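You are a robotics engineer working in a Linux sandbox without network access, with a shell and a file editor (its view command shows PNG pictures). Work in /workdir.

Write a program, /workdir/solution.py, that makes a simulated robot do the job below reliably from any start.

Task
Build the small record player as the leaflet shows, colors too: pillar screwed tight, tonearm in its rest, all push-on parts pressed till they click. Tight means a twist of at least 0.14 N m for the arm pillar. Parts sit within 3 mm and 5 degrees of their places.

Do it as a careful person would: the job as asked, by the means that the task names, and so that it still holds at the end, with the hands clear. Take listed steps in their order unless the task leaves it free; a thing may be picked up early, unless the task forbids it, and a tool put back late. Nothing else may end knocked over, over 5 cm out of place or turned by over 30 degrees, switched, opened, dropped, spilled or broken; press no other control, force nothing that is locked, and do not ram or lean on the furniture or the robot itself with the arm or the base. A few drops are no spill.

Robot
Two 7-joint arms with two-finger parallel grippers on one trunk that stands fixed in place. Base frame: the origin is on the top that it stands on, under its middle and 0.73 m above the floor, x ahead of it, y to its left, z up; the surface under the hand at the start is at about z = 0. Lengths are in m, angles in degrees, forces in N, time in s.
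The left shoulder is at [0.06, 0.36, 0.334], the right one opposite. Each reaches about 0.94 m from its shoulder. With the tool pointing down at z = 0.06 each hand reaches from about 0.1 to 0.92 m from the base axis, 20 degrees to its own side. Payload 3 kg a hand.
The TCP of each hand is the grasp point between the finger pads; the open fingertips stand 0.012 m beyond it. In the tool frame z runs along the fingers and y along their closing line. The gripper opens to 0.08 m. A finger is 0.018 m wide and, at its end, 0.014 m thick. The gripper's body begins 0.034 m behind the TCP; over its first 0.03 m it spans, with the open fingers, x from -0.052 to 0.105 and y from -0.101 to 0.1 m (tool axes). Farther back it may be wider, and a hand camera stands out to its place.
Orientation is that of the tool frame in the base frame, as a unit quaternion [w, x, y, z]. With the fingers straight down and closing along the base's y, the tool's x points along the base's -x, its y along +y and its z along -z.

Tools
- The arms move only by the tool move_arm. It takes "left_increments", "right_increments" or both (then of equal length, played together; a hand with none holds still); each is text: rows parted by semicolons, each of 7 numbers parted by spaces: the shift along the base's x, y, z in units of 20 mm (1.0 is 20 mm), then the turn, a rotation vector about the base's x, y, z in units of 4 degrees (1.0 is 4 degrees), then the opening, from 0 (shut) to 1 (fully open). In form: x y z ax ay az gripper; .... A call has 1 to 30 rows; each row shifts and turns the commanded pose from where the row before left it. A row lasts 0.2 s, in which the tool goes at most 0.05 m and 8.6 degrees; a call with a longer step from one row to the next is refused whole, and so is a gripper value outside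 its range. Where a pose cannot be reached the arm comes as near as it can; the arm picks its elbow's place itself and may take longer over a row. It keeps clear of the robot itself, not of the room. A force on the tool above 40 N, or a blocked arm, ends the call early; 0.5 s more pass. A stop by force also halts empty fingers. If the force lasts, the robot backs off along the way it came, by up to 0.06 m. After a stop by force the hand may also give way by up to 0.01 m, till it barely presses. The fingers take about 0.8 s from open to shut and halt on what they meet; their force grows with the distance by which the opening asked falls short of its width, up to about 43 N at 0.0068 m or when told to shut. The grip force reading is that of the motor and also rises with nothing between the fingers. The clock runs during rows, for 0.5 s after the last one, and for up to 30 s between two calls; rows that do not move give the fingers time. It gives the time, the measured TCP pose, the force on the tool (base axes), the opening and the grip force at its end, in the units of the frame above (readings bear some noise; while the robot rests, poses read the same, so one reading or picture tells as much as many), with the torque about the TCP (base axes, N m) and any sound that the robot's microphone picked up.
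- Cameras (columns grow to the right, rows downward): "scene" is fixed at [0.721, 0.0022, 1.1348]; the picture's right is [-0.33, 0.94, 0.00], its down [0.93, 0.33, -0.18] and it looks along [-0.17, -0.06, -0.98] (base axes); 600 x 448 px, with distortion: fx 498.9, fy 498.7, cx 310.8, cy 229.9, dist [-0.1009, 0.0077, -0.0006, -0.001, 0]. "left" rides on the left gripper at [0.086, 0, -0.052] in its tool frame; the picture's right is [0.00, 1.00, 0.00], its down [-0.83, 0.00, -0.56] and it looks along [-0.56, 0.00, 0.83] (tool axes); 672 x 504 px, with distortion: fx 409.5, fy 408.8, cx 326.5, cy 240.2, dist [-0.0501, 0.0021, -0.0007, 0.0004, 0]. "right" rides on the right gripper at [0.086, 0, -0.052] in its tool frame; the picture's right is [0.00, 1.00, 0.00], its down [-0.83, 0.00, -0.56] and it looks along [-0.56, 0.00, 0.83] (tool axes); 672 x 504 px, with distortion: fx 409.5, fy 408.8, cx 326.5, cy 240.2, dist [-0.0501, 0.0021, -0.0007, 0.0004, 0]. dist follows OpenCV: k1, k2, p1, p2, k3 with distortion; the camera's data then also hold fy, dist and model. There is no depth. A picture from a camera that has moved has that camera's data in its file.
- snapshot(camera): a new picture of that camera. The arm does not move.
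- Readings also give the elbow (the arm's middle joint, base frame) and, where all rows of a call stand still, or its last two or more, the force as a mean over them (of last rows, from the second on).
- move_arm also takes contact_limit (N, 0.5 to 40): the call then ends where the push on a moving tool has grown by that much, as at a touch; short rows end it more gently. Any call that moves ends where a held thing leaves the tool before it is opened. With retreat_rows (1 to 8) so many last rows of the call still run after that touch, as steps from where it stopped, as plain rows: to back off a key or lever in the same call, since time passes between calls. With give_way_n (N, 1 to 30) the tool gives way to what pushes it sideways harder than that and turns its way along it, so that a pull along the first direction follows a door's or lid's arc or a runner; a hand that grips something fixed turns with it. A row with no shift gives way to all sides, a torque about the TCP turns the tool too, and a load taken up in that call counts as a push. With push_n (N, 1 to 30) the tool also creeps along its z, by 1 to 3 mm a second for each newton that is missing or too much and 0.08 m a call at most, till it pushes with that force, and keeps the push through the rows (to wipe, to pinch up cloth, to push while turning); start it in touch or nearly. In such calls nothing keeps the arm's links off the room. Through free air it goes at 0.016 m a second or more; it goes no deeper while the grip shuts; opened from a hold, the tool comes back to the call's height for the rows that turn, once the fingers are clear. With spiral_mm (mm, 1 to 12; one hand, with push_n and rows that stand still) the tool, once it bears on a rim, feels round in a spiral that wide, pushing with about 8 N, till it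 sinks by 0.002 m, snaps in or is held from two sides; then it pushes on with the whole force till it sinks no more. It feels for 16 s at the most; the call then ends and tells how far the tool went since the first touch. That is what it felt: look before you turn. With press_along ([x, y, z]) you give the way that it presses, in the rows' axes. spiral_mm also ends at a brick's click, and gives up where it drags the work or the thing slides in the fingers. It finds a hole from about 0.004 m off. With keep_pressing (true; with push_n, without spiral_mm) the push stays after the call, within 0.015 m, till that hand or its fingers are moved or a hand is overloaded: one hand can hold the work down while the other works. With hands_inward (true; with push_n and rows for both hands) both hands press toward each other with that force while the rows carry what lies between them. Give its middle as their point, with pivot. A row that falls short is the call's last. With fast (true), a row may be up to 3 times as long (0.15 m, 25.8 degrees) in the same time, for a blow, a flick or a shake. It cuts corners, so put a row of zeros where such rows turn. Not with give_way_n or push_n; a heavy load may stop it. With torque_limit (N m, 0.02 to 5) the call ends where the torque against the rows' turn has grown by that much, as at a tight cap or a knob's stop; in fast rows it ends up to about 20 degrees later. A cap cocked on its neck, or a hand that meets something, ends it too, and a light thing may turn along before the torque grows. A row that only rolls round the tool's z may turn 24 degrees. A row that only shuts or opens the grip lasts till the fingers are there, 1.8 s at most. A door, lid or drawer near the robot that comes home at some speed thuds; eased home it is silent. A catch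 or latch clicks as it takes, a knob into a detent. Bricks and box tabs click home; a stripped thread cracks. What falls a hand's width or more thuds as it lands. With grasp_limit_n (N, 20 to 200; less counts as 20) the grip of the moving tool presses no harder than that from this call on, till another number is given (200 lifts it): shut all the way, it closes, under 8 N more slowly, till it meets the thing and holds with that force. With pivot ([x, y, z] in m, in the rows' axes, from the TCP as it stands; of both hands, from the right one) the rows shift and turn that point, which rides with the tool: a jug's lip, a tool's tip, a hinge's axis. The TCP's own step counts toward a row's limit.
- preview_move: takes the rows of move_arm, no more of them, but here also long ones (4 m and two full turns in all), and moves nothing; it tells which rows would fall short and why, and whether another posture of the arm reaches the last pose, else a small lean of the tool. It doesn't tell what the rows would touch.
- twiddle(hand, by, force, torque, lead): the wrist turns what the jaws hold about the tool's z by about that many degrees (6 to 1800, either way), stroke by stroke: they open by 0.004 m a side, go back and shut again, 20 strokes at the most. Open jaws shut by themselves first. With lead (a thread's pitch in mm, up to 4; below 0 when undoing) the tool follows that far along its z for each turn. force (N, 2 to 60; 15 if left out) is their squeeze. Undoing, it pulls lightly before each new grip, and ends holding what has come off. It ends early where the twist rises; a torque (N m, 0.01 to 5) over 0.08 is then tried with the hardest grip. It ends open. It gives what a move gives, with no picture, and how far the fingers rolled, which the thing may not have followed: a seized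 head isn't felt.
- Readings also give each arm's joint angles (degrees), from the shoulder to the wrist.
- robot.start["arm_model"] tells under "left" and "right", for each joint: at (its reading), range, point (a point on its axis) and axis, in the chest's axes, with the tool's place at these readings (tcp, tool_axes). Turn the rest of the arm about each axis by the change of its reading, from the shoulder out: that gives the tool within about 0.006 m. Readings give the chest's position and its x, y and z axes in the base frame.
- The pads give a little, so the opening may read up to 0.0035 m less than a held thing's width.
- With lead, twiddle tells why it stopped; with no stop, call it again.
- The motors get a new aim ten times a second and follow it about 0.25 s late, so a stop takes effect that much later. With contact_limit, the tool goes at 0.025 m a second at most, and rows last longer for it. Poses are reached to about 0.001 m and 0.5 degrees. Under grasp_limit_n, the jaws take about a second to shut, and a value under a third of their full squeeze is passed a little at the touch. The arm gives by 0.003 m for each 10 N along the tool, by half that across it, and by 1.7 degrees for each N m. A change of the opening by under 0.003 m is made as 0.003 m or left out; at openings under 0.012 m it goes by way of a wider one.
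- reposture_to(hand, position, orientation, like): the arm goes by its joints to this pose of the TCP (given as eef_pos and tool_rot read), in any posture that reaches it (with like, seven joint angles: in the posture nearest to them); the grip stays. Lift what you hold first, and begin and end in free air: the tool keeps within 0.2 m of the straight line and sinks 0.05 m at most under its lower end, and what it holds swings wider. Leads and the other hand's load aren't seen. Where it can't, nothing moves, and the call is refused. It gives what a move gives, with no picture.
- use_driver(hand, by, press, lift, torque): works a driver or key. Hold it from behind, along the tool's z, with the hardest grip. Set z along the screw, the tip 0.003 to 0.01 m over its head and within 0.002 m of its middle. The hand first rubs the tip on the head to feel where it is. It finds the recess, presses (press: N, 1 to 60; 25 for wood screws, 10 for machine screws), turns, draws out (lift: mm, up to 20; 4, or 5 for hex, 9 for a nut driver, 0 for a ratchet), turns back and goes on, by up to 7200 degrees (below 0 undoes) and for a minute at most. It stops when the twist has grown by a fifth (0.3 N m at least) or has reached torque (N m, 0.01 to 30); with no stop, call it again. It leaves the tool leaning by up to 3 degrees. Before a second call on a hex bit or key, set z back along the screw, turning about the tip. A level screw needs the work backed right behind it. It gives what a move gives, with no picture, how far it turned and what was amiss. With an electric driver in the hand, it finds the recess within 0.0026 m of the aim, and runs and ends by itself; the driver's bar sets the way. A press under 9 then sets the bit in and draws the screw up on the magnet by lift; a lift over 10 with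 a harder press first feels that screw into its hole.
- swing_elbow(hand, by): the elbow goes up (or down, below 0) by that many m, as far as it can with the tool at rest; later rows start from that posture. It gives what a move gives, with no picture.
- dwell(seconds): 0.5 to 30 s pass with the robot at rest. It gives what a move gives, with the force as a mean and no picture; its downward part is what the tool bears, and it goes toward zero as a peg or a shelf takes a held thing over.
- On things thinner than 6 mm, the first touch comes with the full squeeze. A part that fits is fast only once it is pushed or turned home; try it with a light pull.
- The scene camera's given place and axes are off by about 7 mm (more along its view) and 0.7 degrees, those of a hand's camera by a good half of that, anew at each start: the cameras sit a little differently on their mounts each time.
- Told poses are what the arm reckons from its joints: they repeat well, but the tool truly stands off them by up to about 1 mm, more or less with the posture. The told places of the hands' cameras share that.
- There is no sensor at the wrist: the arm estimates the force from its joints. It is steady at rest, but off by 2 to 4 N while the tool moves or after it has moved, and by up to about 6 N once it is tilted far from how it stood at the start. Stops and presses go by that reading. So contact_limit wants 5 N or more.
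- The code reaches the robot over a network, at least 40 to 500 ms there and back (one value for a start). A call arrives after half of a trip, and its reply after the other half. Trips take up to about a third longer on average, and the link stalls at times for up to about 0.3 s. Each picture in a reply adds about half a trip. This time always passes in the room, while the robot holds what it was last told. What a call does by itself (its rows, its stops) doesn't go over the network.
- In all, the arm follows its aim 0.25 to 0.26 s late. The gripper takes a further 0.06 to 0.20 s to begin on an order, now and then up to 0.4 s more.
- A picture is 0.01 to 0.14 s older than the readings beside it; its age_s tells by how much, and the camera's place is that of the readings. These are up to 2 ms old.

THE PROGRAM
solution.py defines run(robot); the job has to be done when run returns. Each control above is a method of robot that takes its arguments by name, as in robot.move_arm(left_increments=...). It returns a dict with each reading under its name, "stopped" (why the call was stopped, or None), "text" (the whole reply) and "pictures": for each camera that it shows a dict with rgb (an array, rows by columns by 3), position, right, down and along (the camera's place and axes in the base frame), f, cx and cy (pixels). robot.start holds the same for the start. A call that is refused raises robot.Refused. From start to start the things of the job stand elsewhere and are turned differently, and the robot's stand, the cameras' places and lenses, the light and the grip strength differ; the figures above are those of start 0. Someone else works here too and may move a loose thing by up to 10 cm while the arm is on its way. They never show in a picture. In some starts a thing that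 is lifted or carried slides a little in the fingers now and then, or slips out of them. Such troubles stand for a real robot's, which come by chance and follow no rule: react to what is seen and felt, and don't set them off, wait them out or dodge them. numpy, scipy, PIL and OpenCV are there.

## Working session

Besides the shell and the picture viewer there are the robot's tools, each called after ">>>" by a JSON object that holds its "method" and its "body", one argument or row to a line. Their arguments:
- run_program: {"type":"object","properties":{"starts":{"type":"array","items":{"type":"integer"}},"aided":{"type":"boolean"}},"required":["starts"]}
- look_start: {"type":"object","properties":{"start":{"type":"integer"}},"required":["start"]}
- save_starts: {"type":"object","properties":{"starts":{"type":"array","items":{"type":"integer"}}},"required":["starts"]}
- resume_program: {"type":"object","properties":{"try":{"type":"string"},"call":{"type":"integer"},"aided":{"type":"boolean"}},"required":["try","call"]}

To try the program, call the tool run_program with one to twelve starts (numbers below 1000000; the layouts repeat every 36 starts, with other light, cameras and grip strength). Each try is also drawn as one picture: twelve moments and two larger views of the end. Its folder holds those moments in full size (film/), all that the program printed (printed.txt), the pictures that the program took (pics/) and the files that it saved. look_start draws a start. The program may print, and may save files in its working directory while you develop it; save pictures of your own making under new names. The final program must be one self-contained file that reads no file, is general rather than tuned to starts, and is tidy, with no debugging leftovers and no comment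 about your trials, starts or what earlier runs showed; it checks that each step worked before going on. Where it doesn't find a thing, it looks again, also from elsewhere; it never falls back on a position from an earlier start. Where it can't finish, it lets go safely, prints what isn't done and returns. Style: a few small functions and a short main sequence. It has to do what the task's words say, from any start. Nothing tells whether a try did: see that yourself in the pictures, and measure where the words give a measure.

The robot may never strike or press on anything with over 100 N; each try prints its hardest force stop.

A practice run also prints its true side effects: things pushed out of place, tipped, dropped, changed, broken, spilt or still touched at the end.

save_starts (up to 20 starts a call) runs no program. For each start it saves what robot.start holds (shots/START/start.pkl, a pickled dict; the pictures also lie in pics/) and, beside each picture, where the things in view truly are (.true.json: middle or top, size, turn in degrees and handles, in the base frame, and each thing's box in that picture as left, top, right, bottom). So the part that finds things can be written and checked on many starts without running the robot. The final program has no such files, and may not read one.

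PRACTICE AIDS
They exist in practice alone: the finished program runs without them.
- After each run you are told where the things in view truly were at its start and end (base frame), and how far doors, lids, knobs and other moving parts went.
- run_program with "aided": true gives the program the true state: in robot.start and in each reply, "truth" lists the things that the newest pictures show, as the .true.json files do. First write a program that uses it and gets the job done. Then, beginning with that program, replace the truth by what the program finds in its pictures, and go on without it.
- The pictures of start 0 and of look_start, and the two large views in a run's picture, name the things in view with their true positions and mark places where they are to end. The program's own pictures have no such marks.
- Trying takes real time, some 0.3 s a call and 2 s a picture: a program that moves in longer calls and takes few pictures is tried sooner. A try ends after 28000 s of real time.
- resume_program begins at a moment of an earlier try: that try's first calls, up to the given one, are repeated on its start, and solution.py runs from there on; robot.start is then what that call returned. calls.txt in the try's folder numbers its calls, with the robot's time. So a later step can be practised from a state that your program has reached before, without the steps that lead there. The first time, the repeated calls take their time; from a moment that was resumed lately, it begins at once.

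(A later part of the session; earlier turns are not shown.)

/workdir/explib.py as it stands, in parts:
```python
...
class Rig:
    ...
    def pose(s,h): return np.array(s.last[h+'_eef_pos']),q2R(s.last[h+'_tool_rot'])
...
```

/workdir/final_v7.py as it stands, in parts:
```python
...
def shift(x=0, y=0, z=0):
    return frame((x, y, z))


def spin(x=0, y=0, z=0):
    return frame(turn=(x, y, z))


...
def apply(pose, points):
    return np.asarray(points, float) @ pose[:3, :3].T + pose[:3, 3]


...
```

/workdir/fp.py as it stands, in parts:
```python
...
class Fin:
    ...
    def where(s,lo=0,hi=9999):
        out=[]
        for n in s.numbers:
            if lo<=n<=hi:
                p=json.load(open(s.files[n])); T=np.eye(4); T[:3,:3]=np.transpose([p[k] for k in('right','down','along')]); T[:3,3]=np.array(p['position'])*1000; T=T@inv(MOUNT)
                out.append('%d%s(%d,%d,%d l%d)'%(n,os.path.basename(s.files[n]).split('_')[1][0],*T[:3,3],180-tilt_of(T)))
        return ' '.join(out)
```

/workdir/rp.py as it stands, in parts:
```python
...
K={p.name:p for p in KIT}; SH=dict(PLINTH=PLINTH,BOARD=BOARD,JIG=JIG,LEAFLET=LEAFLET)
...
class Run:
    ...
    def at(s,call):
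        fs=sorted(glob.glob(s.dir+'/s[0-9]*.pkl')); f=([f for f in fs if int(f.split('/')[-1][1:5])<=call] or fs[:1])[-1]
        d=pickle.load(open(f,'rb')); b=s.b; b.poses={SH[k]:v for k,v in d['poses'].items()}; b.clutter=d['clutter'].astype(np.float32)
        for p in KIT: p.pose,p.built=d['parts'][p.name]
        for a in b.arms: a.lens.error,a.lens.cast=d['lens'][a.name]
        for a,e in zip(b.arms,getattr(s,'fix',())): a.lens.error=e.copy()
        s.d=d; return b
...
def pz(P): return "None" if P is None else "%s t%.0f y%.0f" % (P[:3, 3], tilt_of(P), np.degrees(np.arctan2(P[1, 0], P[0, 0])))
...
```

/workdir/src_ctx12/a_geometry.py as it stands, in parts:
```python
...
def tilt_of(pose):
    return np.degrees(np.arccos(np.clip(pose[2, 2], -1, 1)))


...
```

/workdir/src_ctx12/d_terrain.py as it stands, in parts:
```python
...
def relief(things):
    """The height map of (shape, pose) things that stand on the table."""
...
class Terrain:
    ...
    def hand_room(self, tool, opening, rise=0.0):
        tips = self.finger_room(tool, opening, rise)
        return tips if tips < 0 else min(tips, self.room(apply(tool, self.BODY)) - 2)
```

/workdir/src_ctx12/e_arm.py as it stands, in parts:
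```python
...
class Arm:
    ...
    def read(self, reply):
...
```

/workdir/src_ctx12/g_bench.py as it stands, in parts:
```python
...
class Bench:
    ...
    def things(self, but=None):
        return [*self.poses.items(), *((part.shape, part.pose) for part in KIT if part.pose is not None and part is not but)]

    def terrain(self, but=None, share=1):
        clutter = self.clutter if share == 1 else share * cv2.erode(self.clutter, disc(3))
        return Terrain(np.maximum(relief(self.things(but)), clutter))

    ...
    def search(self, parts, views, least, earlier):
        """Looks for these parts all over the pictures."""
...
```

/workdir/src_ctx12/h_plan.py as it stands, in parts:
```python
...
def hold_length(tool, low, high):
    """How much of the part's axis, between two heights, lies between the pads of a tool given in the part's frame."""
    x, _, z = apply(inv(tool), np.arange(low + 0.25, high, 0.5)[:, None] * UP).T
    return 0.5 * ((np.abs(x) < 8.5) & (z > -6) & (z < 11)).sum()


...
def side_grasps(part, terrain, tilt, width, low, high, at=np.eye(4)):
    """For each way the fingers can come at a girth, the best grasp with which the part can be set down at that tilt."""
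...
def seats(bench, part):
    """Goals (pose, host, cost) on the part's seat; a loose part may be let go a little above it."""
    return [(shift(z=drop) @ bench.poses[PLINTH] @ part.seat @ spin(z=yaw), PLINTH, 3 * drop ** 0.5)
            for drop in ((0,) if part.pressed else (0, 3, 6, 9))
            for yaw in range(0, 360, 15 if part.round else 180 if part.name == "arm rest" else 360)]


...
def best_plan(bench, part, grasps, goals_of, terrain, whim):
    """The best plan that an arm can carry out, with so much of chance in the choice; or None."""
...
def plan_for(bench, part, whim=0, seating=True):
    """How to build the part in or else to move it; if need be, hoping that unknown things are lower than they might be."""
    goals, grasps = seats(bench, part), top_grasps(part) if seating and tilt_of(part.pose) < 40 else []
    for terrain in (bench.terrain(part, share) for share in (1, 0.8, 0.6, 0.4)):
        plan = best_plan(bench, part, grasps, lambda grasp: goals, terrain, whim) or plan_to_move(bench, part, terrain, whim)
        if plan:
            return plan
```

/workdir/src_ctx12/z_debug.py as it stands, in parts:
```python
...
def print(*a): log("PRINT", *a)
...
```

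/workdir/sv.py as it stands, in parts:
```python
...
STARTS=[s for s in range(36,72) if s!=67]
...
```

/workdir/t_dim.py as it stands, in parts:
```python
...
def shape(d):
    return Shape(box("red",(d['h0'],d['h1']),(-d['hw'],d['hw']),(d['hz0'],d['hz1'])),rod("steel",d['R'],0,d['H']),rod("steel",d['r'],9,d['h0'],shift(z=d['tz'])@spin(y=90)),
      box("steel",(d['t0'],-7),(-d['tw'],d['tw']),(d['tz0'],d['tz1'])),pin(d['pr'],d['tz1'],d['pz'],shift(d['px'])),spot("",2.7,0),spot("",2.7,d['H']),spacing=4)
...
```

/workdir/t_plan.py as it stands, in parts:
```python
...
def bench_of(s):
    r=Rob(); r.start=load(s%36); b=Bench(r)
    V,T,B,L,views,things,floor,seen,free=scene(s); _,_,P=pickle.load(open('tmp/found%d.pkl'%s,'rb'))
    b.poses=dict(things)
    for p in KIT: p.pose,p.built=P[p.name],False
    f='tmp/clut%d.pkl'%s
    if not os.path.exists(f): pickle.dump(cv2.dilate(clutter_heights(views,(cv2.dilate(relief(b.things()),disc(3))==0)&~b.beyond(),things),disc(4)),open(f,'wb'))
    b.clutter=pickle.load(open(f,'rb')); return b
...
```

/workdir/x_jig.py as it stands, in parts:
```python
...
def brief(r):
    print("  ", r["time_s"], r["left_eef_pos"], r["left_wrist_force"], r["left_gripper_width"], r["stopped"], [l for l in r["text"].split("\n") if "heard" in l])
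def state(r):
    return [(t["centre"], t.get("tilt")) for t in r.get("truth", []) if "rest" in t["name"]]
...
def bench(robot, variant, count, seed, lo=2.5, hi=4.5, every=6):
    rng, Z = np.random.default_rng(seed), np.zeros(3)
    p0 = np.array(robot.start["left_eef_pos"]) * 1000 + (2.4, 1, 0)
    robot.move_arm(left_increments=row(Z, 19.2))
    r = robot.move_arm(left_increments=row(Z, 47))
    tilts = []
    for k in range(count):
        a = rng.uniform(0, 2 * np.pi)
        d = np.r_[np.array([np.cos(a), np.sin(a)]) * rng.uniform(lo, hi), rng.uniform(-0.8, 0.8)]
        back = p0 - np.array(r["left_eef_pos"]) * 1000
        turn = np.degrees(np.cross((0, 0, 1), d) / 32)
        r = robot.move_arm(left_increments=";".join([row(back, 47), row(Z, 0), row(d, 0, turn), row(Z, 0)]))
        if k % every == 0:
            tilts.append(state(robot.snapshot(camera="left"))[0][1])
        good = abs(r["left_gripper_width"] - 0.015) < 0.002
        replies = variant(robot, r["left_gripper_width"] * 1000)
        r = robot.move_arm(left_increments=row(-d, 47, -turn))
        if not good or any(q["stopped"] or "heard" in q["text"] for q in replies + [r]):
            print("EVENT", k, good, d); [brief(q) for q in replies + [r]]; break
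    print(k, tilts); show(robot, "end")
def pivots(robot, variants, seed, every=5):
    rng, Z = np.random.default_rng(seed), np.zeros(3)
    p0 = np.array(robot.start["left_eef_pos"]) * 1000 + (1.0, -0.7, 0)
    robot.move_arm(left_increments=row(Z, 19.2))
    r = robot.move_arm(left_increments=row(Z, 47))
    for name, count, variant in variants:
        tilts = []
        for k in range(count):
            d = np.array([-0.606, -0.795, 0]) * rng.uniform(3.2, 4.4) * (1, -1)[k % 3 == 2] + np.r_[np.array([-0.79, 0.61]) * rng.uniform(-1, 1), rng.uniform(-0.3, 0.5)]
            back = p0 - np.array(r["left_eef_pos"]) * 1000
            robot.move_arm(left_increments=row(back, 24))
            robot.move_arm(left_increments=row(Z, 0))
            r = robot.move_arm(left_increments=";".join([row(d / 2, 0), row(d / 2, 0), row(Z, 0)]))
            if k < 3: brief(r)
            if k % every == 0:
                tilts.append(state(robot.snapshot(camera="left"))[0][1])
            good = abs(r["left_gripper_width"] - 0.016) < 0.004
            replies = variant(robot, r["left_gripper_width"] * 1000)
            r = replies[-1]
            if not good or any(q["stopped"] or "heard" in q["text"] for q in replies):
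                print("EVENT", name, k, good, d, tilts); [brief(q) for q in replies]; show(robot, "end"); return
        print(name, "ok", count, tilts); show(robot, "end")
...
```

```bash
cd /workdir; cp final_v7.py solution.py; cat t_plan.py t_side.py; cat dev.py | head -30; ls tmp/*.pkl | head -50 | tr '\n' ' '; nproc; free -g | head -2
```

```text
from sv import *
class Rob: pass
def bench_of(s):
    r=Rob(); r.start=load(s%36); b=Bench(r)
    V,T,B,L,views,things,floor,seen,free=scene(s); _,_,P=pickle.load(open('tmp/found%d.pkl'%s,'rb'))
    b.poses=dict(things)
    for p in KIT: p.pose,p.built=P[p.name],False
    f='tmp/clut%d.pkl'%s
    if not os.path.exists(f): pickle.dump(cv2.dilate(clutter_heights(views,(cv2.dilate(relief(b.things()),disc(3))==0)&~b.beyond(),things),disc(4)),open(f,'wb'))
    b.clutter=pickle.load(open(f,'rb')); return b
def one(s):
    b=bench_of(s); msg=''; T0=time.time()
    for p in KIT:
        if p.pose is None: msg+=' [%s unseen]'%p.name; continue
        steps=[]; t0=time.time(); tl=tilt(p.pose)
        for k in range(5):
            plan=plan_for(b,p)
            if plan is None: steps.append('NONE'); break
            ter=b.terrain(p); a,e=p.pose@plan.grasp.tool,plan.goal@plan.grasp.tool
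            steps.append('%s%s%d>%d r%d,%d w%.0f'%(plan.arm.name[0],'=' if plan.host is PLINTH else '|' if plan.goal[2,2]>.9 else '_' if plan.goal[2,2]>-.9 else 'v',180-tilt(a),180-tilt(e),ter.hand_room(a,plan.grasp.width+7),ter.hand_room(e,plan.grasp.width+7),plan.grasp.worth))
            if plan.host is PLINTH: break
            p.pose=plan.goal
        if len(steps)>1 or 'NONE' in steps or ' r0' in steps[0] or VERB: msg+=' [%s %d: %s]'%(p.name.split()[-1],tl,' '.join(steps if VERB or ' r0' in steps[-1] or steps[-1][1]!='=' else steps[:-1]))
        p.built=True; p.pose=b.poses[PLINTH]@p.seat
    print(s,'%.0fs'%(time.time()-T0),msg,flush=True)
VERB=len(sys.argv)==2
if __name__=='__main__':
    from multiprocessing import Pool
    with Pool(2) as p: p.map(one,[int(a) for a in sys.argv[1:]] or STARTS,1)
from rp import *
import re
p=K['tonearm']; R=np.random.default_rng(1)
for s in (340,343,344,345,346,347,348,349,351):
    r=Run('036_start%d'%s); n=int(re.search(r'==== tonearm #(\d+)',open(r.dir+'/log.txt').read())[1]); b=r.at(n); old=p.pose
    V=r.views(*[k for k in r.numbers() if k>n][:4]); t=time.time(); fit,pose=examine(p,p.centre,V,b.things(p),b.floor(p),old)
    out='%d upright %.2f t%.0f %.0fs |'%(s,fit,tilt_of(pose),time.time()-t)
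    for trial in range(2):
        H=np.maximum(relief(b.things(p)),b.clutter)
        while True:
            c=old[:3,3]+np.r_[R.normal(0,45,2),0]; c[2]=19.2
            p.pose=shift(*c)@spin(z=R.uniform(0,360))@spin(y=1.2)@spin(x=R.choice([-90,90])); h=H[cells(apply(p.pose,p.shape.corners))]
            if h.max()<10 and h.mean()>7: break
        for step in range(3):
            t=time.time(); pl=plan_for(b,p,1)
            if pl is None: out+=' NONE'; break
            a,e=p.pose@pl.grasp.tool,pl.goal@pl.grasp.tool
            out+=' %s %.0f>%.0f w%.0f/%.0f t%.0f %.0fs;'%(pl.arm.name[0],180-tilt_of(a),180-tilt_of(e),pl.grasp.width,pl.opening,tilt_of(pl.goal),time.time()-t); p.pose=pl.goal
            if tilt_of(p.pose)<10: break
        out+=' |'
    print(out,flush=True)
import glob
exec(''.join(open(f).read() for f in sorted(glob.glob('/workdir/src/[a-y]_*.py'))))
from tools import pk, rep, save, grid, load, truth, ruled, warp, plinth as true_plinth
def draw(view,items,things=(),crop=None,scale=1,size=None):
    im=view.picture['rgb']; o=np.zeros(2)
    if crop is not None:
        c=view.project(np.array(crop[0],float)); r=int(crop[1]*view.picture['f']/norm(view.camera[:3,3]-crop[0]))
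        o=np.round(c)-r; im=cv2.getRectSubPix(im,(2*r+1,2*r+1),tuple(np.round(c).astype(float))); scale=size/(2*r+1)
    im=cv2.resize(im,(size,size) if crop is not None else None,fx=scale,fy=scale,interpolation=cv2.INTER_CUBIC)
    im=(255*(im/255.)**0.75).astype(np.uint8)
    for shape,pose in items:
        for p in Outline(shape,pose,view,things).pixels:
            q=(p-o+0.5)*scale-0.5; cv2.circle(im,(int(q[0]*8),int(q[1]*8)),6,(255,0,255),-1,cv2.LINE_AA,3)
    return im
tmp/cal36.pkl tmp/cal37.pkl tmp/cal38.pkl tmp/cal39.pkl tmp/cal40.pkl tmp/cal41.pkl tmp/cal42.pkl tmp/cal43.pkl tmp/cal44.pkl tmp/cal45.pkl tmp/cal46.pkl tmp/cal47.pkl tmp/cal48.pkl tmp/cal49.pkl tmp/cal50.pkl tmp/cal51.pkl tmp/cal52.pkl tmp/cal53.pkl tmp/cal54.pkl tmp/cal55.pkl tmp/cal56.pkl tmp/cal57.pkl tmp/cal58.pkl tmp/cal59.pkl tmp/cal60.pkl tmp/cal61.pkl tmp/cal62.pkl tmp/cal63.pkl tmp/cal64.pkl tmp/cal65.pkl tmp/cal66.pkl tmp/cal68.pkl tmp/cal69.pkl tmp/cal70.pkl tmp/cal71.pkl tmp/clut36.pkl tmp/clut37.pkl tmp/clut38.pkl tmp/clut39.pkl tmp/clut40.pkl tmp/clut41.pkl tmp/clut42.pkl tmp/clut43.pkl tmp/clut44.pkl tmp/clut45.pkl tmp/clut46.pkl tmp/clut47.pkl tmp/clut48.pkl tmp/clut49.pkl tmp/clut50.pkl 2
               total        used        free      shared  buff/cache   available
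Mem:               3           0           3           0           0           3
```

```bash
cd /workdir; export OMP_NUM_THREADS=1 OPENBLAS_NUM_THREADS=1; cat > t_direct.py <<'E'
from t_plan import *
def one(s):
    b=bench_of(s); p=KIT[6]
    if p.pose is None: return
    for q in KIT[:6]: q.built=True; q.pose=b.poses[PLINTH]@q.seat
    out='%d t%.0f roll %.0f:'%(s,tilt_of(p.pose),np.degrees(np.arctan2(p.pose[2,1],abs(p.pose[2,0]))))
    for k in range(3):
        ter=b.terrain(p); goals=seats(b,p); t=time.time()
        pl=best_plan(b,p,side_grasps(p,ter,0,*p.girths[0]),lambda g:goals,ter,0); tag='DIRECT'
        if not pl: pl=plan_for(b,p); tag='jig' if pl and pl.host is JIG else 'lay'
        if not pl: out+=' NONE'; break
        a,e=p.pose@pl.grasp.tool,pl.goal@pl.grasp.tool
        out+=' %s %s %.0f>%.0f room %d,%d cam %s %.0fs;'%(tag,pl.arm.name[0],180-tilt_of(a),180-tilt_of(e),ter.hand_room(a,23),ter.hand_room(e,23),'up' if e[2,0]>0 else 'down',time.time()-t)
        if tag!='lay': break
        p.pose=pl.goal
    print(out,flush=True)
if __name__=='__main__':
    from multiprocessing import Pool
    with Pool(2) as p: p.map(one,STARTS,1)
E
python t_direct.py
```

```text
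36 t90 roll 3: lay l 18>18 room 2,22 cam up 7s; DIRECT l 49>42 room 2,2 cam down 1s;
37 t109 roll -1: lay l 16>18 room 2,12 cam down 9s; DIRECT r 36>54 room 12,6 cam up 1s;
38 t90 roll 0: lay l 14>12 room -2,8 cam up 8s; DIRECT l 48>42 room 12,2 cam down 1s;
39 t87 roll 89: lay l 20>3 room 6,22 cam up 4s; jig l 48>42 room 6,6 cam down 2s;
40 t90 roll 5: DIRECT l 48>42 room 2,0 cam down 1s;
42 t90 roll -0: DIRECT l 42>48 room 2,2 cam down 1s;
41 t90 roll 13: jig l 15>78 room 2,2 cam up 2s;
44 t90 roll 1: lay l 10>6 room 4,8 cam up 5s; DIRECT l 48>42 room 12,2 cam down 1s;
45 t89 roll -1: DIRECT l 41>48 room 6,2 cam down 1s;
43 t91 roll 7: lay l 9>6 room 6,12 cam down 9s; DIRECT l 49>42 room 12,2 cam down 1s;
46 t90 roll -1: lay l 20>20 room 4,12 cam up 8s; DIRECT l 48>42 room 12,2 cam down 1s;
47 t90 roll -1: lay l 0>0 room 22,12 cam down 9s; DIRECT l 48>42 room 12,2 cam down 1s;
49 t90 roll 2: DIRECT l 48>42 room 2,0 cam down 1s;
48 t87 roll 90: lay l 20>2 room -2,22 cam down 9s; DIRECT l 37>54 room 2,2 cam up 1s;
51 t90 roll 1: jig l 24>66 room 12,6 cam up 2s;
50 t90 roll 0: lay l 0>0 room -2,22 cam down 8s; DIRECT l 48>42 room 6,2 cam down 1s;
52 t91 roll 8: DIRECT l 49>42 room 6,2 cam down 1s;
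54 t90 roll 9: DIRECT l 48>42 room 2,0 cam down 1s;
55 t71 roll 52: DIRECT r 17>54 room 12,6 cam up 1s;
53 t90 roll 0: lay l 25>24 room 2,2 cam down 7s; DIRECT l 42>48 room 12,0 cam up 1s;
56 t90 roll -1: jig l 24>66 room 0,6 cam up 2s;
57 t74 roll 45: jig l 21>60 room 6,12 cam up 2s;
58 t91 roll 1: DIRECT l 49>42 room 2,2 cam down 1s;
59 t91 roll 1: DIRECT l 49>42 room 2,0 cam down 1s;
60 t90 roll 2: DIRECT l 48>42 room 6,2 cam down 1s;
61 t90 roll -7: DIRECT l 36>54 room 6,0 cam down 1s;
62 t90 roll 1: lay l 10>6 room 4,22 cam down 8s; DIRECT l 48>42 room 6,0 cam down 1s;
63 t91 roll -1: lay l 20>21 room 4,12 cam down 9s; DIRECT l 42>48 room 12,0 cam up 1s;
64 t90 roll 2: DIRECT l 48>42 room 6,2 cam down 1s;
65 t72 roll 36: DIRECT r 24>48 room 6,12 cam up 1s;
66 t87 roll 88: lay l 9>6 room 0,22 cam up 6s; DIRECT l 43>48 room 12,12 cam up 1s;
68 t87 roll 41: jig l 45>42 room -4,4 cam down 8s;
69 t87 roll 43: jig l 45>42 room 0,6 cam down 2s;
71 t90 roll -5: DIRECT l 37>54 room 2,0 cam down 1s;
70 t90 roll -0: lay l 24>24 room 12,22 cam up 10s; DIRECT l 49>42 room 2,0 cam down 1s;
```

```bash
cd /workdir; python - <<'E'
s=open('x_jig.py').read()
s=s.replace("+ (1.0, -0.7, 0)","+ (1.0, -0.7, -4)").replace("            if k < 3: brief(r)\n","            if k < 1: brief(r)\n")
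s=s.replace('''            if k % every == 0:
                tilts.append(state(robot.snapshot(camera="left"))[0][1])
            good = abs(r["left_gripper_width"] - 0.016) < 0.004''','''            tilts.append((state(r) or state(robot.snapshot(camera="left")))[0][1])
            good = abs(r["left_gripper_width"] - 0.016) < 0.004 and tilts[-1] < 12''').replace("rng.uniform(3.2, 4.4)","rng.uniform(3.0, 4.2)")
open('x_jig.py','w').write(s)
E
cat x_jig.py > solution.py; cat >> solution.py <<'E'
def run(robot):
    pivots(robot, [("eased", 50, eased), ("quick", 40, quick)], 3)
E
```

```text
(no output)
```

>>> {"method": "resume_program", "body": {
  "try": "038_start361",
  "call": 443,
  "aided": true
}}

```text
start 361: the program ran to its end; ended at 1366 s after 364 calls; force stops 0; side effects: none; picture: runs/046_start361/film.png
truly, at the start (base frame, m): idler wheel middle [0.526, -0.315, 0.014], turned 10.0 degrees; bearing bush middle [0.36, -0.149, 0.02], turned 79.0 degrees; player platter middle [0.354, -0.441, 0.029], turned -7.0 degrees; record weight middle [0.511, -0.419, 0.018], turned -92.0 degrees; kit tonearm middle [0.411, 0.159, 0.02], turned 100.0 degrees; speaker unit middle [0.619, 0.218, 0.022], turned 80.0 degrees; motor pulley middle [0.658, -0.512, 0.01], turned -82.0 degrees; idler cap middle [0.652, -0.064, 0.014], turned -21.0 degrees; arm pillar middle [0.385, -0.071, 0.023], turned 113.0 degrees; pivot cap middle [0.372, 0.057, 0.016], turned 44.0 degrees; ribbed knob middle [0.589, 0.106, 0.019], turned 169.0 degrees; ribbed knob middle [0.677, 0.12, 0.019], turned 24.0 degrees; player plinth middle [0.516, -0.1, 0.058], turned 90.0 degrees; brown project board middle [0.531, -0.1, 0.012], turned 90.0 degrees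; toy fish middle [0.553, -0.565, 0.013], turned 175.0 degrees; address label middle [0.41, -0.61, 0.077], turned 90.0 degrees
truly, at the end (base frame, m): player platter middle [0.516, -0.172, 0.07], turned 2.0 degrees; record weight middle [0.515, -0.172, 0.101], turned -98.0 degrees; kit tonearm middle [0.411, 0.158, 0.02], turned 100.0 degrees; speaker unit middle [0.619, 0.218, 0.022], turned 80.0 degrees; arm pillar middle [0.384, -0.072, 0.023], turned 113.0 degrees; arm rest middle [0.395, 0.219, 0.039], turned -25.0 degrees; pivot cap middle [0.372, 0.057, 0.016], turned 44.0 degrees; speaker grille middle [0.494, 0.34, 0.009], turned 32.0 degrees; ribbed knob middle [0.589, 0.106, 0.019], turned 169.0 degrees; ribbed knob middle [0.677, 0.12, 0.019], turned 24.0 degrees; red shorts middle [0.346, 0.479, 0.034], its own corners (two of the hem, then the upper outer ends) [[0.392, 0.469, 0.001], [0.383, 0.598, 0.001], [0.279, 0.597, 0.005], [0.253, 0.449, 0.002]], the middle of its top edge [0.326, 0.555, 0.001], 18% lying open; address label middle [0.41, -0.61, 0.077], turned 90.0 degrees; label feeder middle [0.384, -0.61, 0.04], turned 90.0 degrees; small record player leaflet middle [0.195, -0.041, 0.133], turned 90.0 degrees; player plinth middle [0.516, -0.1, 0.058], turned 90.0 degrees; brown project board middle [0.531, -0.1, 0.012], turned 90.0 degrees
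   845.3 [0.3994, 0.2239, 0.045] [-1.6, 5.4, 2.8] 0.0152 None []
eased ok 50 [0, 0, 0, 1, 1, 0, 1, 1, 1, 1, 1, 0, 1, 1, 0, 1, 1, 0, 0, 1, 0, 1, 1, 0, 1, 1, 0, 0, 1, 0, 1, 2, 0, 0, 1, 0, 0, 1, 0, 1, 1, 1, 1, 1, 0, 1, 1, 1, 0, 0]
end [([0.397, 0.219, 0.039], -26.0, 0)]
   1160.6 [0.3967, 0.2214, 0.0442] [1.2, 2.6, 1.5] 0.0152 None []
quick ok 40 [1, 1, 1, 1, 1, 0, 1, 1, 1, 0, 1, 0, 0, 1, 1, 1, 1, 0, 1, 1, 1, 0, 1, 0, 0, 1, 0, 1, 1, 1, 1, 1, 0, 0, 1, 0, 0, 1, 0, 0]
end [([0.395, 0.219, 0.039], -25.0, 0)]
```

```bash
cd /workdir; cp final_v7.py solution.py; export OMP_NUM_THREADS=1 OPENBLAS_NUM_THREADS=1; python - <<'E'
from fp import *
p=K['arm rest']
for name,pos,q,c,yaw in (('361',[398.6,225.3,48.6],[-0.437,-0.382,0.784,-0.22],[396.5,220,11],-28),('304',[391.7,211.9,48.9],[-0.256,0.747,0.435,0.432],[396,220,11],163)):
    T=shift(*pos); T[:3,:3]=Rotation.from_quat(q,scalar_first=True).as_matrix()
    P=shift(*c)@spin(z=yaw+90)
    print(name,'tool in rest',(inv(P)@T)[:3,3],(inv(P)@T)[:3,2])
    pts=[(x,y,46) for x in(-4.8,4.8) for y in(-9.5,9.5)]+[(0,0,z) for z in (20,25,30,35,40,45)]
    print(apply(inv(T)@P,np.array(pts,float)))
F=Fin('038_start361')
ims=[cv2.resize(cv2.imread(f)[330:504,230:430][...,::-1],None,fx=3,fy=3,interpolation=cv2.INTER_CUBIC) for f in (F.files[483][:-4]+'png','runs/039_start361/a_left.png','runs/039_start361/b_left.png','runs/039_start361/c_left.png')]
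ims=[(255*(i/255.)**.6).astype(np.uint8) for i in ims]
cv2.imwrite('tmp/b361.png',np.vstack([np.hstack(ims[:2]),np.hstack(ims[2:])])[...,::-1])
E
```

```text
361 tool in rest [ 5.67  0.63 37.6 ] [-0.84  0.14 -0.52]
[[ 11.55 -11.84   3.04]
 [ 13.39   6.88   5.66]
 [  6.63 -10.23  -5.05]
 [  8.47   8.5   -2.43]
 [-12.18  -1.38  13.86]
 [ -7.91  -1.44  11.25]
 [ -3.64  -1.49   8.65]
 [  0.62  -1.55   6.04]
 [  4.89  -1.6    3.43]
 [  9.16  -1.66   0.83]]
304 tool in rest [ 9.   -1.74 37.9 ] [-0.85  0.18 -0.5 ]
[[ 12.83 -10.58   6.29]
 [ 14.95   7.98   9.76]
 [  8.2   -8.53  -1.86]
 [ 10.32  10.03   1.61]
 [-11.01  -0.1   16.83]
 [ -6.67  -0.14  14.35]
 [ -2.32  -0.17  11.88]
 [  2.02  -0.2    9.4 ]
 [  6.36  -0.24   6.92]
 [ 10.71  -0.27   4.45]]
```

View /workdir/tmp/b361.png

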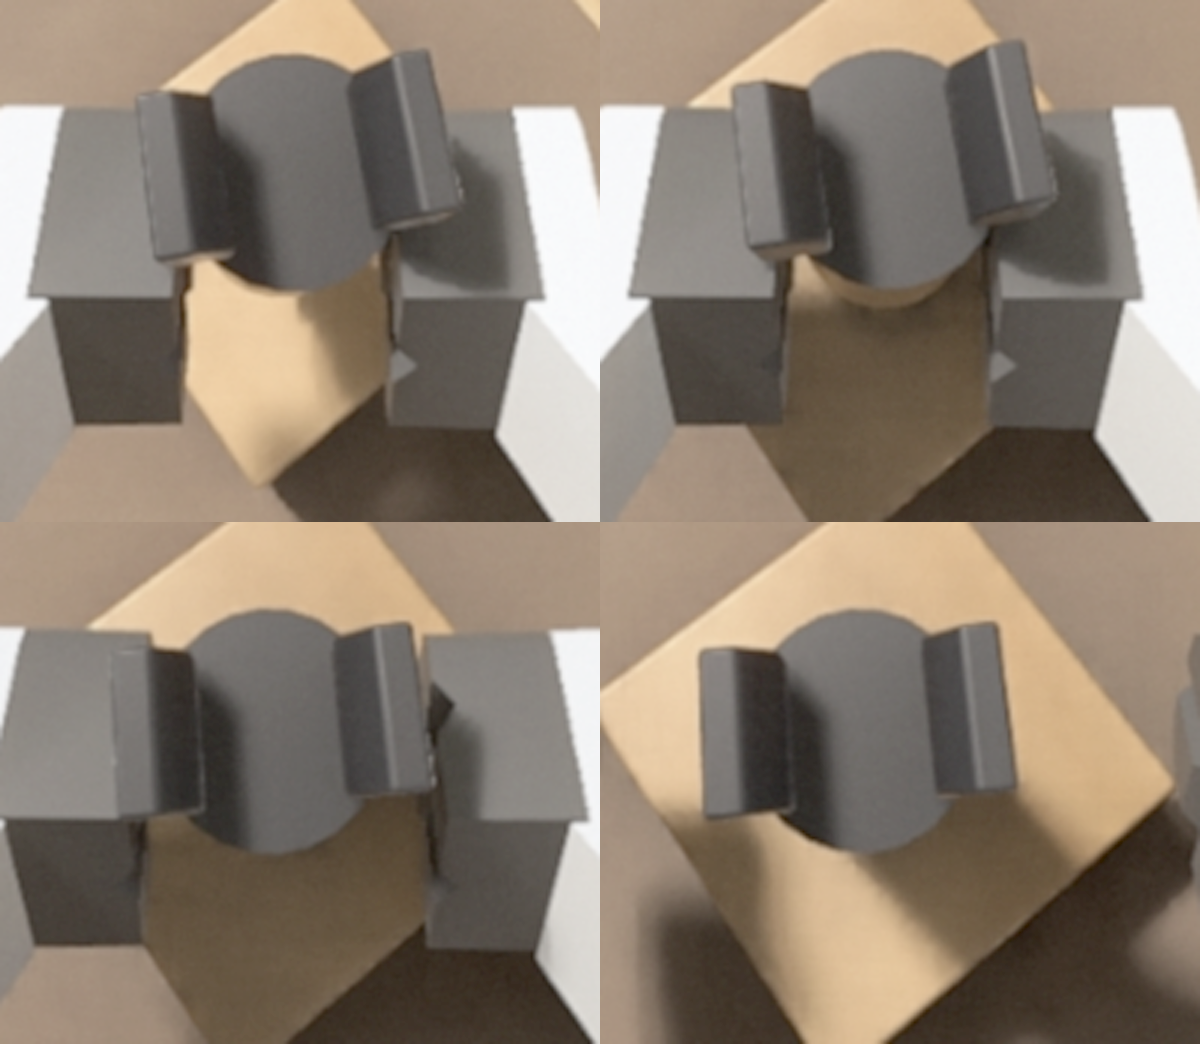

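```bash
cd /workdir; export OMP_NUM_THREADS=1 OPENBLAS_NUM_THREADS=1; cat src/a_geometry.py | sed -n 20,123p; python - <<'E'
from rp import *
p=K['arm rest']; r=Run('036_start340')
import re
n=int(re.search(r'==== arm rest #(\d+)',open(r.dir+'/log.txt').read())[1]); b=r.at(n+15); print(pz(p.pose))
ter=b.terrain(p); G=side_grasps(p,ter,0,*p.girths[0])
seen=set()
for g in G:
    x,y,z=apply(inv(g.tool),p.shape.corners).T; m=p.shape.corners[:,2]>=46; m&=norm(p.shape.corners[:,:2],axis=1)>9
    k=round(180-tilt_of(g.tool))
    if k not in seen: seen.add(k); print(k,g.tool[:3,3],'hold',hold_length(g.tool,14,45),'tine x',np.abs(x[m]).min().round(1))
E
```

```text
    result = np.eye(4)
    result[:3, :3] = cv2.Rodrigues(np.radians(np.array(turn, float)))[0]
    result[:3, 3] = place
    return result


def shift(x=0, y=0, z=0):
    return frame((x, y, z))


def spin(x=0, y=0, z=0):
    return frame(turn=(x, y, z))


def turn_of(pose):
    return np.degrees(cv2.Rodrigues(pose[:3, :3])[0].ravel())


def tilt_of(pose):
    return np.degrees(np.arccos(np.clip(pose[2, 2], -1, 1)))


def apply(pose, points):
    return np.asarray(points, float) @ pose[:3, :3].T + pose[:3, 3]


def unit(vectors):
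    return vectors / (norm(vectors, axis=-1, keepdims=True) + 1e-12)


def nudged(pose, step, about):
    """The pose shifted by step[:3] and turned by step[3:] about a point, in base axes."""
    return frame(about + step[:3], step[3:]) @ shift(*-about) @ pose


def lathe(colour, *rings, at=np.eye(4)):
    """A convex round solid from (radius, height) pairs."""
    sides = 4 * int(np.clip(max(r for r, _ in rings) * 0.7, 5, 24))
    angles = np.arange(sides) * 2 * np.pi / sides
    return colour, apply(at, [(r * np.cos(a), r * np.sin(a), z) for r, z in rings for a in angles])


def rod(colour, radius, low, high, at=np.eye(4)):
    return lathe(colour, (radius, low), (radius, high), at=at)


def spot(colour, radius, height, at=np.eye(4)):
    """A disc drawn on a face: the mouth of a hole, or an inlay."""
    return rod(colour, radius, height - 0.05, height + 0.05, at)


def box(colour, xs, ys, zs, at=np.eye(4)):
    return colour, apply(at, list(itertools.product(xs, ys, zs)))


def thinned(points, cell):
    """Indices of about one point in each cube of that size."""
    return np.unique(np.floor(points / cell) * cell, axis=0, return_index=True)[1]


class Shape:
    """A union of coloured convex solids, with samples of its edges and of its skin.

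    A solid without a colour ("") is judged by its edges alone, and one with None only hides what is behind it."""

    def __init__(self, *solids, spacing=2.5):
        self.solids, self.planes, edges, skin, colours = solids, [], [], np.zeros((0, 2, 3)), np.array([], str)
        for colour, corners in solids:
            hull = ConvexHull(corners)
            normals, triangles = hull.equations[:, :3], corners[hull.simplices]
            self.planes.append(np.unique(hull.equations.round(5), axis=0))
            for face, k in np.argwhere(hull.neighbors > np.arange(len(normals))[:, None]):
                one, two = normals[face], normals[hull.neighbors[face, k]]
                a, b = np.delete(triangles[face], k, axis=0)
                if colour is not None and one @ two < 0.99999 and norm(b - a) > 0.3:
                    count = max(1, round(norm(b - a) / spacing))
                    edges += [(a + (b - a) * (i + 0.5) / count, (b - a) / count, one, two) for i in range(count)]
            areas = norm(np.cross(*(triangles[:, 1:] - triangles[:, :1]).transpose(1, 0, 2)), axis=1)
            faces = RANDOM.choice(len(areas), int(hull.area / spacing ** 2) + 1, p=areas / areas.sum())
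            spots = np.einsum("nk,nkd->nd", RANDOM.dirichlet((1, 1, 1), len(faces)), triangles[faces])
            bare = (skin[:, 0] @ self.planes[-1][:, :3].T + self.planes[-1][:, 3]).max(1) > 0.3
            skin = np.vstack([skin[bare], np.stack([spots, normals[faces]], 1)])
            colours = np.r_[colours[bare], [colour or ""] * len(faces)]
        order = RANDOM.permutation(len(skin))
        self.edges, self.skin, self.colours = np.array(edges), skin[order], colours[order]
        self.points = np.vstack([self.edges[:, 0], self.skin[:, 0]])
        self.corners = self.edges[thinned(self.edges[:, 0], spacing * 1.5), 0]
        self.middle = (self.points.min(0) + self.points.max(0)) / 2
        self.reach = norm(self.points - self.middle, axis=1).max()
        self.centres = np.array([corners.mean(0) for _, corners in solids])
        self.radii = np.array([norm(corners - corners.mean(0), axis=1).max() for _, corners in solids])

    def entry(self, starts, rays):
        """How far along its ray each start enters the shape, in lengths of that ray; infinite where it misses."""
        first = np.full(len(starts), np.inf)
        to_centres = self.centres[:, None] - starts
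        passing = (to_centres ** 2).sum(2) - (to_centres * unit(rays)).sum(2) ** 2 < self.radii[:, None] ** 2
        for planes, near in zip(self.planes, passing):
            if near.any():
                rate = rays[near] @ planes[:, :3].T + 1e-9
                crossing = -(starts[near] @ planes[:, :3].T + planes[:, 3] + 0.1) / rate
                enter, leave = np.where(rate < 0, crossing, 0).max(1), np.where(rate > 0, crossing, np.inf).min(1)
                first[near] = np.minimum(first[near], np.where(enter < leave, enter, np.inf))
        return first
[537.25 277.01  16.13] t90 y119
78 [ 8.92 -6.32 27.31] hold 7.5 tine x 21.5
72 [ 8.85 -6.28 27.61] hold 7.5 tine x 20.8
66 [ 8.76 -6.21 30.11] hold 7.5 tine x 17.8
60 [ 8.65 -6.13 30.39] hold 7.0 tine x 16.7
54 [ 8.51 -6.03 30.66] hold 7.0 tine x 15.4
48 [ 8.35 -5.92 30.9 ] hold 7.0 tine x 14.0
42 [ 8.16 -5.79 31.12] hold 7.0 tine x 12.4
36 [ 7.97 -5.65 31.32] hold 7.5 tine x 10.7
30 [ 7.75 -5.49 31.49] hold 7.5 tine x 8.8
24 [ 7.52 -5.33 29.42] hold 8.0 tine x 7.8
```

```bash
cd /workdir; cat src/f_search.py; export OMP_NUM_THREADS=1 OPENBLAS_NUM_THREADS=1; python - <<'E'
from fp import *
F=Fin('038_start361')
import re
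w=re.findall(r'(\d+)([lr])\((-?\d+),(-?\d+),(-?\d+) l(\d+)',F.where(530,9999))
print(' '.join('%s%s(%s,%s,%s)'%x[:5] for x in w if int(x[4])<215 and abs(int(x[3]))>500))
E
```

```text
# ---------------------------------------------------------------- finding things

CLEAR = 1.25


def materials_at(views, points, things=()):
    """How much of each material the views show at these points; near views count most."""
    total, weight = np.zeros((len(points), len(NAMES)), np.float32), np.zeros(len(points), np.float32)
    for view, some in itertools.product(views, np.array_split(np.arange(len(points)), 1 + len(points) // 30000)):
        seen = some[view.shows(points[some], things)]
        share = (300 / norm(points[seen] - view.camera[:3, 3], axis=1)) ** 3
        total[seen] += view.materials(view.tones_at(points[seen]), slice(None)) * share[:, None]
        weight[seen] += share
    return total / (weight[:, None] + 1e-3)


def overhead(views, heights, things=()):
    """A map of each material, as the views show it at these heights."""
    points = np.dstack([GRID, np.broadcast_to(heights, GRID.shape[:2])]).reshape(-1, 3)
    return dict(zip(NAMES, materials_at(views, points, things).T.reshape(-1, *GRID.shape[:2])))


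def clutter_heights(views, suspect, things):
    """How high things that are not known may stand in the suspect cells: as far up as no view shows the table."""
    heights = np.zeros(GRID.shape[:2], np.float32)
    for level in range(6, 110, 12):
        shares = materials_at(views, np.insert(GRID[suspect], 2, level, axis=1), things)
        suspect[suspect] = shares[:, :3].sum(1) < 0.12
        suspect = cv2.morphologyEx(suspect.astype(np.uint8), cv2.MORPH_OPEN, disc(4 if level < 10 else 2)) > 0
        heights[suspect] = level + 12
    return heights


def rectangle(seen, inner, outer, yaws):
    """The pose of the inner rectangle (two corners) that stands out most from the outer one in a map."""
    found, steps = [], np.arange(-450, 451, CELL)
    for yaw in yaws:
        local = np.dstack(np.meshgrid(steps, steps, indexing="ij")) @ spin(z=yaw)[:2, :2]
        within, around = (((local > low) & (local < high)).all(-1) for low, high in (inner, outer))
        contrast = cv2.filter2D(seen, -1, within / within.sum() - (around & ~within) / (around & ~within).sum(),
                                borderType=cv2.BORDER_CONSTANT)
        found.append((contrast.max(), shift(*GRID.reshape(-1, 2)[contrast.argmax()]) @ spin(z=yaw)))
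    return max(found, key=first)


def rough_plinth(views, where=1):
    """How clearly the plinth stands out by its colour, and about where."""
    seen = overhead(views, 45)
    clear, pose = rectangle((seen["teal"] + seen["mat"]) * where, ((-100, -170), (100, 170)), ((-135, -205), (135, 205)), range(-45, 46, 3))
    return clear, shift(z=45.1) @ pose


def rough_leaflet(views, plinth):
    """How clearly the foot of the leaflet stands out behind the board, and about where.

    White counts only near the printed pictures, since the bare table looks white in glare."""
    seen, offsets = overhead(views, 0), GRID - plinth[:2, 3]
    behind = (offsets[..., 0] < -100) & (np.abs(offsets[..., 1]) < 400)
    ink = (seen["teal"] + seen["mat"]) * behind
    paper = (seen["white"] + seen["cream"] + ink) * behind * cv2.dilate(cv2.blur(ink, (3, 3)), disc(15))
    return rectangle(paper, ((-40, -210), (0, 210)), ((-40, -240), (25, 240)), range(-24, 25, 2))


def best_views(views, place, things, count=4):
    """The nearest views that show the place."""
    around = place + 6 * BALL * (1, 1, -1)
    merit = [view.shows(around, things).mean() ** 2 / norm(view.camera[:3, 3] - place) for view in views]
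    return [views[k] for k in np.argsort(merit)[::-1][:count] if merit[k] > 0.2 * max(merit)]


def colour_fit(shape, pose, views, things, steps=np.zeros((1, 3)), count=300):
    """For each shift of the pose, how much of the skin that faces the cameras has its own colour in the pictures.

    Chrome counts only where it mirrors what is above."""
    coloured = np.flatnonzero(shape.colours != "")[:count]
    points, normals = apply(pose, shape.skin[coloured, 0]), shape.skin[coloured, 1] @ pose[:3, :3].T
    own, total, weight = np.array([NAMES.index(name) for name in shape.colours[coloured]]), 0, 1e-6
    for view in views:
        sight = unit(view.camera[:3, 3] - points)
        share = (sight * normals).sum(1)
        seen = (share > 0.1) & ((own != NAMES.index("chrome")) | (2 * share * normals[:, 2] - sight[:, 2] > 0.3))
        seen[seen] = view.shows(points[seen], [(shape, pose), *things])
        tones = sample(view.tones, view.project(points[seen]) + view.drift(points.mean(0), steps))
        total, weight = total + view.materials(tones, own[seen]) @ share[seen], weight + share[seen].sum()
    return total / weight


def edge_fit(shape, pose, views, things, steps=np.zeros((1, 3)), play=0.4):
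    """For each shift of the pose, how much of the shape's outline the pictures bear out within so many mm."""
    found, whole, middle = 0, 20, apply(pose, shape.middle)
    for view in views:
        outline = Outline(shape, pose, view, things)
        pixels, aside = outline.pixels + view.drift(middle, steps), outline.normal * play * 410 / norm(view.camera[:3, 3] - middle)
        match = np.max([view.along(sample(view.edges, pixels + k * aside), outline.normal)[0] for k in (-1, 0, 1)], 0)
        found, whole = found + (match * np.abs(match)) @ outline.weight, whole + outline.weight.sum()
    return found / whole


def bore_fit(part, pose, views, things):
    """From -1 to 1: whether the ends that the pictures show are open or closed as the part's are."""
    ring = np.array([(np.cos(angle), np.sin(angle), 0) for angle in np.radians(range(0, 360, 45))])
    total, weight, radius = 0, 0.3, max(part.bores)
    for bore, height, outward in zip(part.bores, (0, part.top), (-1, 1)):
        points = apply(pose, np.vstack([ring * (radius + 2.3), ring * radius * 0.3, ring * radius * 0.7]) + UP * height)
        for view in views if radius else ():
            share = max(0, outward * pose[:3, 2] @ unit(view.camera[:3, 3] - points[0]) - 0.25) * view.shows(points, things).all()
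            outer, inner = np.split(view.tones_at(points)[:, 2], [len(ring)])
            darkness = np.clip((np.median(outer) - np.sort(inner)[:4].mean() - 0.25) / 0.15, -1, 1)
            total, weight = total + share * darkness * (1 if bore else -1), weight + share
    return total / weight


def footing(heights):
    """The lowest and the highest that the floor of this height map may be in each cell."""
    return np.dstack([cv2.erode(heights, disc(2)), cv2.dilate(heights, disc(1))])


def wobble(shape, pose, floor):
    """By how many mm the pose falls short of resting on the floor: sunk into it, afloat or about to tip."""
    points = apply(pose, shape.corners)
    least, most = points[:, 2] - floor[cells(points)].T
    slopes = np.array(list(itertools.product(np.linspace(-0.5, 0.5, 11), repeat=2)))
    return max(-least.min(), (most - slopes @ (points - apply(pose, shape.centres[0]))[:, :2].T).min(1).max())


def merit(part, pose, views, things):
    fits = edge_fit(part.shape, pose, views, things) + 0.6 * colour_fit(part.shape, pose, views, things)
    return fits[0] + 0.12 * bore_fit(part, pose, views, things) + 0.04 * pose[2, 2]


def stances(part, tilts):
    """The turns with these tilts in which the part looks different."""
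    step = int(np.clip(330 / part.shape.reach, 4, 24))
    return [spin(z=yaw) @ spin(y=tilt) @ spin(z=flank) for tilt in tilts for flank in (part.flanks if tilt > 45 else (0,))
            for yaw in range(0, 360, step if not part.round else 360 if tilt % 180 == 0 else 45 if tilt % 150 < 30 else step)]


def variations(part, pose):
    """Turns near that of the pose, also end for end and rolled."""
    lean = min(12, 200 / part.shape.reach)
    return [frame(turn=turn_of(pose)) @ spin(x * lean, y * lean) @ spin(x=flip) @ spin(z=roll) for x in (-1, 0, 1) for y in (-1, 0, 1)
            for flip in (0, 180)[:len(part.lies)] for roll in range(0, 180, 45 if part.name == "arm rest" else 180)]


def guess(part, turn, place, views, floor):
    """The best (fit, pose) of the part, turned like that, at rest near the place."""
    shape, span = part.shape, 16 if part.top > 50 else 10
    steps = np.array([(x, y, 0) for x, y in itertools.product(np.arange(-span, span + 1, 2.0), repeat=2) if np.hypot(x, y) <= span])
    pose = shift(*place) @ turn @ shift(*-shape.centres[0])
    points = apply(pose, shape.corners) + steps[:, None]
    steps[:, 2] = (floor[cells(points)][..., 0] - points[..., 2]).max(1)
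    pose, steps = shift(z=np.median(steps[:, 2])) @ pose, steps - UP * np.median(steps[:, 2])
    fits = edge_fit(shape, pose, views, (), steps, 0.7) + 0.6 * colour_fit(shape, pose, views, (), steps, 80)
    pose = shift(*steps[fits.argmax()]) @ pose
    return fits.max() + 0.12 * bore_fit(part, pose, views, ()), pose


def levelled(part, pose):
    """The nearest pose in which the part can lie on a level floor."""
    lean = min((tilt - tilt_of(pose) for tilt in part.lies), key=abs)
    return nudged(pose, np.r_[0, 0, 0, lean * unit(np.cross(UP, pose[:3, 2] + (1e-6, 0, 0)))], apply(pose, part.shape.centres[0]))


def polished(part, pose, views, things, floor):
    """The best (merit, pose) near this pose: lying level or, where the floor is uneven, also leaning."""
    def fitted(start, rise, tilt):
        found = refine(part.shape, start, views, things, (2, 2, rise, tilt, tilt, 8), (3, 2, 1.5, 1.2))
        return merit(part, found, views, things) - 0.07 * np.clip(wobble(part.shape, found, floor) - 1, 0, 4) - 0.005 * tilt, found

    uneven = np.ptp(floor[cells(apply(pose, part.shape.corners))]) > 2
    rocks = part.name == "arm rest" or (not part.round and tilt_of(pose) > 45)
    return max([fitted(levelled(part, pose), 0.7, 2 if rocks else 0.02)] + ([fitted(pose, 1.5, 8)] if uneven else []), key=first)


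def examine(part, place, views, things, floor, known=None):
    """The best (merit, pose) of the part with its first solid near the place; likely turns are tried first."""
    def best_of(turns, near):
        guesses = sorted((guess(part, turn, near, views[:3], floor) for turn in turns), key=first, reverse=True)
        return max([best] + [polished(part, pose, views, things, floor) for fit, pose in guesses[:3] if fit > 0.3], key=first)

    views, best, lean = best_views(views, place, things), (0, None), min(25, 500 / part.shape.reach)
    uneven = np.ptp(floor[cells(place + (part.shape.reach + 8) * BALL)]) > 2
    if views and known is not None:
        best = polished(part, known, views, things, floor)
    groups = [variations(part, known) if known is not None else [], stances(part, [tilt for tilt in part.lies if tilt % 180 == 0]),
              stances(part, [tilt for tilt in part.lies if tilt % 180]),
              stances(part, {180 - abs(180 - abs(tilt + way * lean)) for tilt in part.lies for way in (-1, 1) if uneven})]
    for turns in groups if views else ():
        best = best_of(turns, place) if best[0] < CLEAR else best
    return best_of(variations(part, best[1]), apply(best[1], part.shape.centres[0])) if 0.35 < best[0] < CLEAR else best


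def first(pair):
    return pair[0]


def peaks(part, seen, likely, count):
    """The cells of an overhead map where a patch like the part's first solid stands out from the ground."""
    shape, radius = part.shape, int(np.sqrt(np.prod(np.sort(np.ptp(part.shape.solids[0][1], axis=0))[1:]) / 4) / CELL)
    centre, reach = shape.centres[0], shape.radii[0]
    colours = np.where(np.isin(shape.colours, ("", "chrome")), "steel", shape.colours)[norm(shape.skin[:, 0] - centre, axis=1) < reach + 1]
    inner, ring = disc(radius) / disc(radius).sum(), disc(int(reach / CELL) + 8) - np.pad(disc(int(reach / CELL) + 3), 5)
    own = sum(np.sqrt(np.abs(cv2.filter2D(seen[name], -1, inner)) * (colours == name).mean()) for name in set(colours))
    contrast = own ** 2 * cv2.filter2D(sum(seen[name] for name in NAMES[:GROUNDS]), -1, ring / ring.sum()) ** 2 * likely
    tops = np.argwhere((contrast == cv2.dilate(contrast, disc(radius + 2))) & (contrast > np.clip(contrast.max(), 0.2, 1) / 4))
    return sorted(map(tuple, tops), key=lambda cell: -contrast[cell])[:count]


def cover(shape, pose):
    """A map of the cells under the shape."""
    corners = np.transpose(cells(apply(pose, shape.corners)))[:, ::-1].astype(np.int32)
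    return cv2.fillConvexPoly(np.zeros(GRID.shape[:2], np.uint8), cv2.convexHull(corners), 1) > 0


def identify(parts, views, things, floor, seen, likely, least, earlier):
    """Gives poses to the parts that the views show, to the clearest first; earlier poses and places compete too.

    A find counts less in unlikely cells, and where the part has been sought in vain."""
    def trust(part, fit, pose):
        centre = apply(pose, part.shape.centres[0])
        fit *= likely[cells(centre)]
        return (fit > least) * fit * 0.8 ** sum(norm(place - centre) < 60 for place in part.sought)

    tried = {(part, None): found for part, found in earlier.items()}
    for count, enough in ((1, CLEAR), (2, 1.1), (4, 0.95), (12, 0)):
        for part in (part for part in parts if part.pose is None):
            for cell in peaks(part, seen, likely, count) + [cells(place) for place in part.sought]:
                if (part, cell) not in tried:
                    tried[part, cell] = examine(part, np.r_[GRID[cell], floor[cell][0] + 10], views, things, floor)
        finds = [(part, fit, pose) for (part, _), (fit, pose) in tried.items() if fit > least]
        for part, fit, pose in sorted(finds, key=lambda find: -trust(*find)):
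            if part.pose is None and trust(part, fit, pose) > enough:
                part.pose, part.fit, likely = pose, fit, likely * ~cover(part.shape, pose)
585r(259,-684,144) 587r(259,-684,145) 590r(259,-684,145) 592r(259,-684,144) 727r(249,-683,145) 730r(249,-682,125) 734r(249,-682,144) 737r(249,-683,125) 902r(260,-678,145) 905r(261,-678,145) 907r(260,-678,144) 909r(260,-678,145) 993r(256,-684,144) 995r(256,-684,144) 997r(256,-684,145) 999r(256,-684,144) 1043r(246,-674,144) 1046r(247,-674,124) 1049r(247,-674,144) 1052r(247,-674,125) 1175r(242,-682,160) 1177r(242,-682,160) 1179r(242,-682,161) 1181r(242,-682,160) 1225r(259,-688,144) 1227r(259,-688,144) 1229r(259,-688,144) 1231r(259,-688,144) 1275r(261,-689,144) 1277r(261,-689,144) 1279r(261,-689,145) 1281r(261,-688,144)
```

```bash
cd /workdir; export OMP_NUM_THREADS=1 OPENBLAS_NUM_THREADS=1; python - <<'E'
from fp import *
ims=[]
def im(b,tag):
    H=np.maximum(relief(b.things()),b.clutter); i=cv2.applyColorMap(np.clip(H*2,0,255).astype(np.uint8),cv2.COLORMAP_TURBO)
    c=b.poses[BOARD][:2,3]
    for s in(-1,1): j=int((c[1]+s*640+800)/2); cv2.line(i,(j,0),(j,449),(255,255,255),1)
    cv2.putText(i,tag,(350,440),0,.7,(255,255,255),2); return cv2.resize(i,None,fx=.8,fy=.8,interpolation=cv2.INTER_AREA)
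ims.append(im(Fin('038_start361').b,'361'))
for s in (340,343,344,346,348): ims.append(im(Run('036_start%d'%s).b,str(s)))
cv2.imwrite('tmp/c.png',np.vstack([np.hstack(ims[i:i+2]) for i in (0,2,4)]))
E
```

```text
(no output)
```

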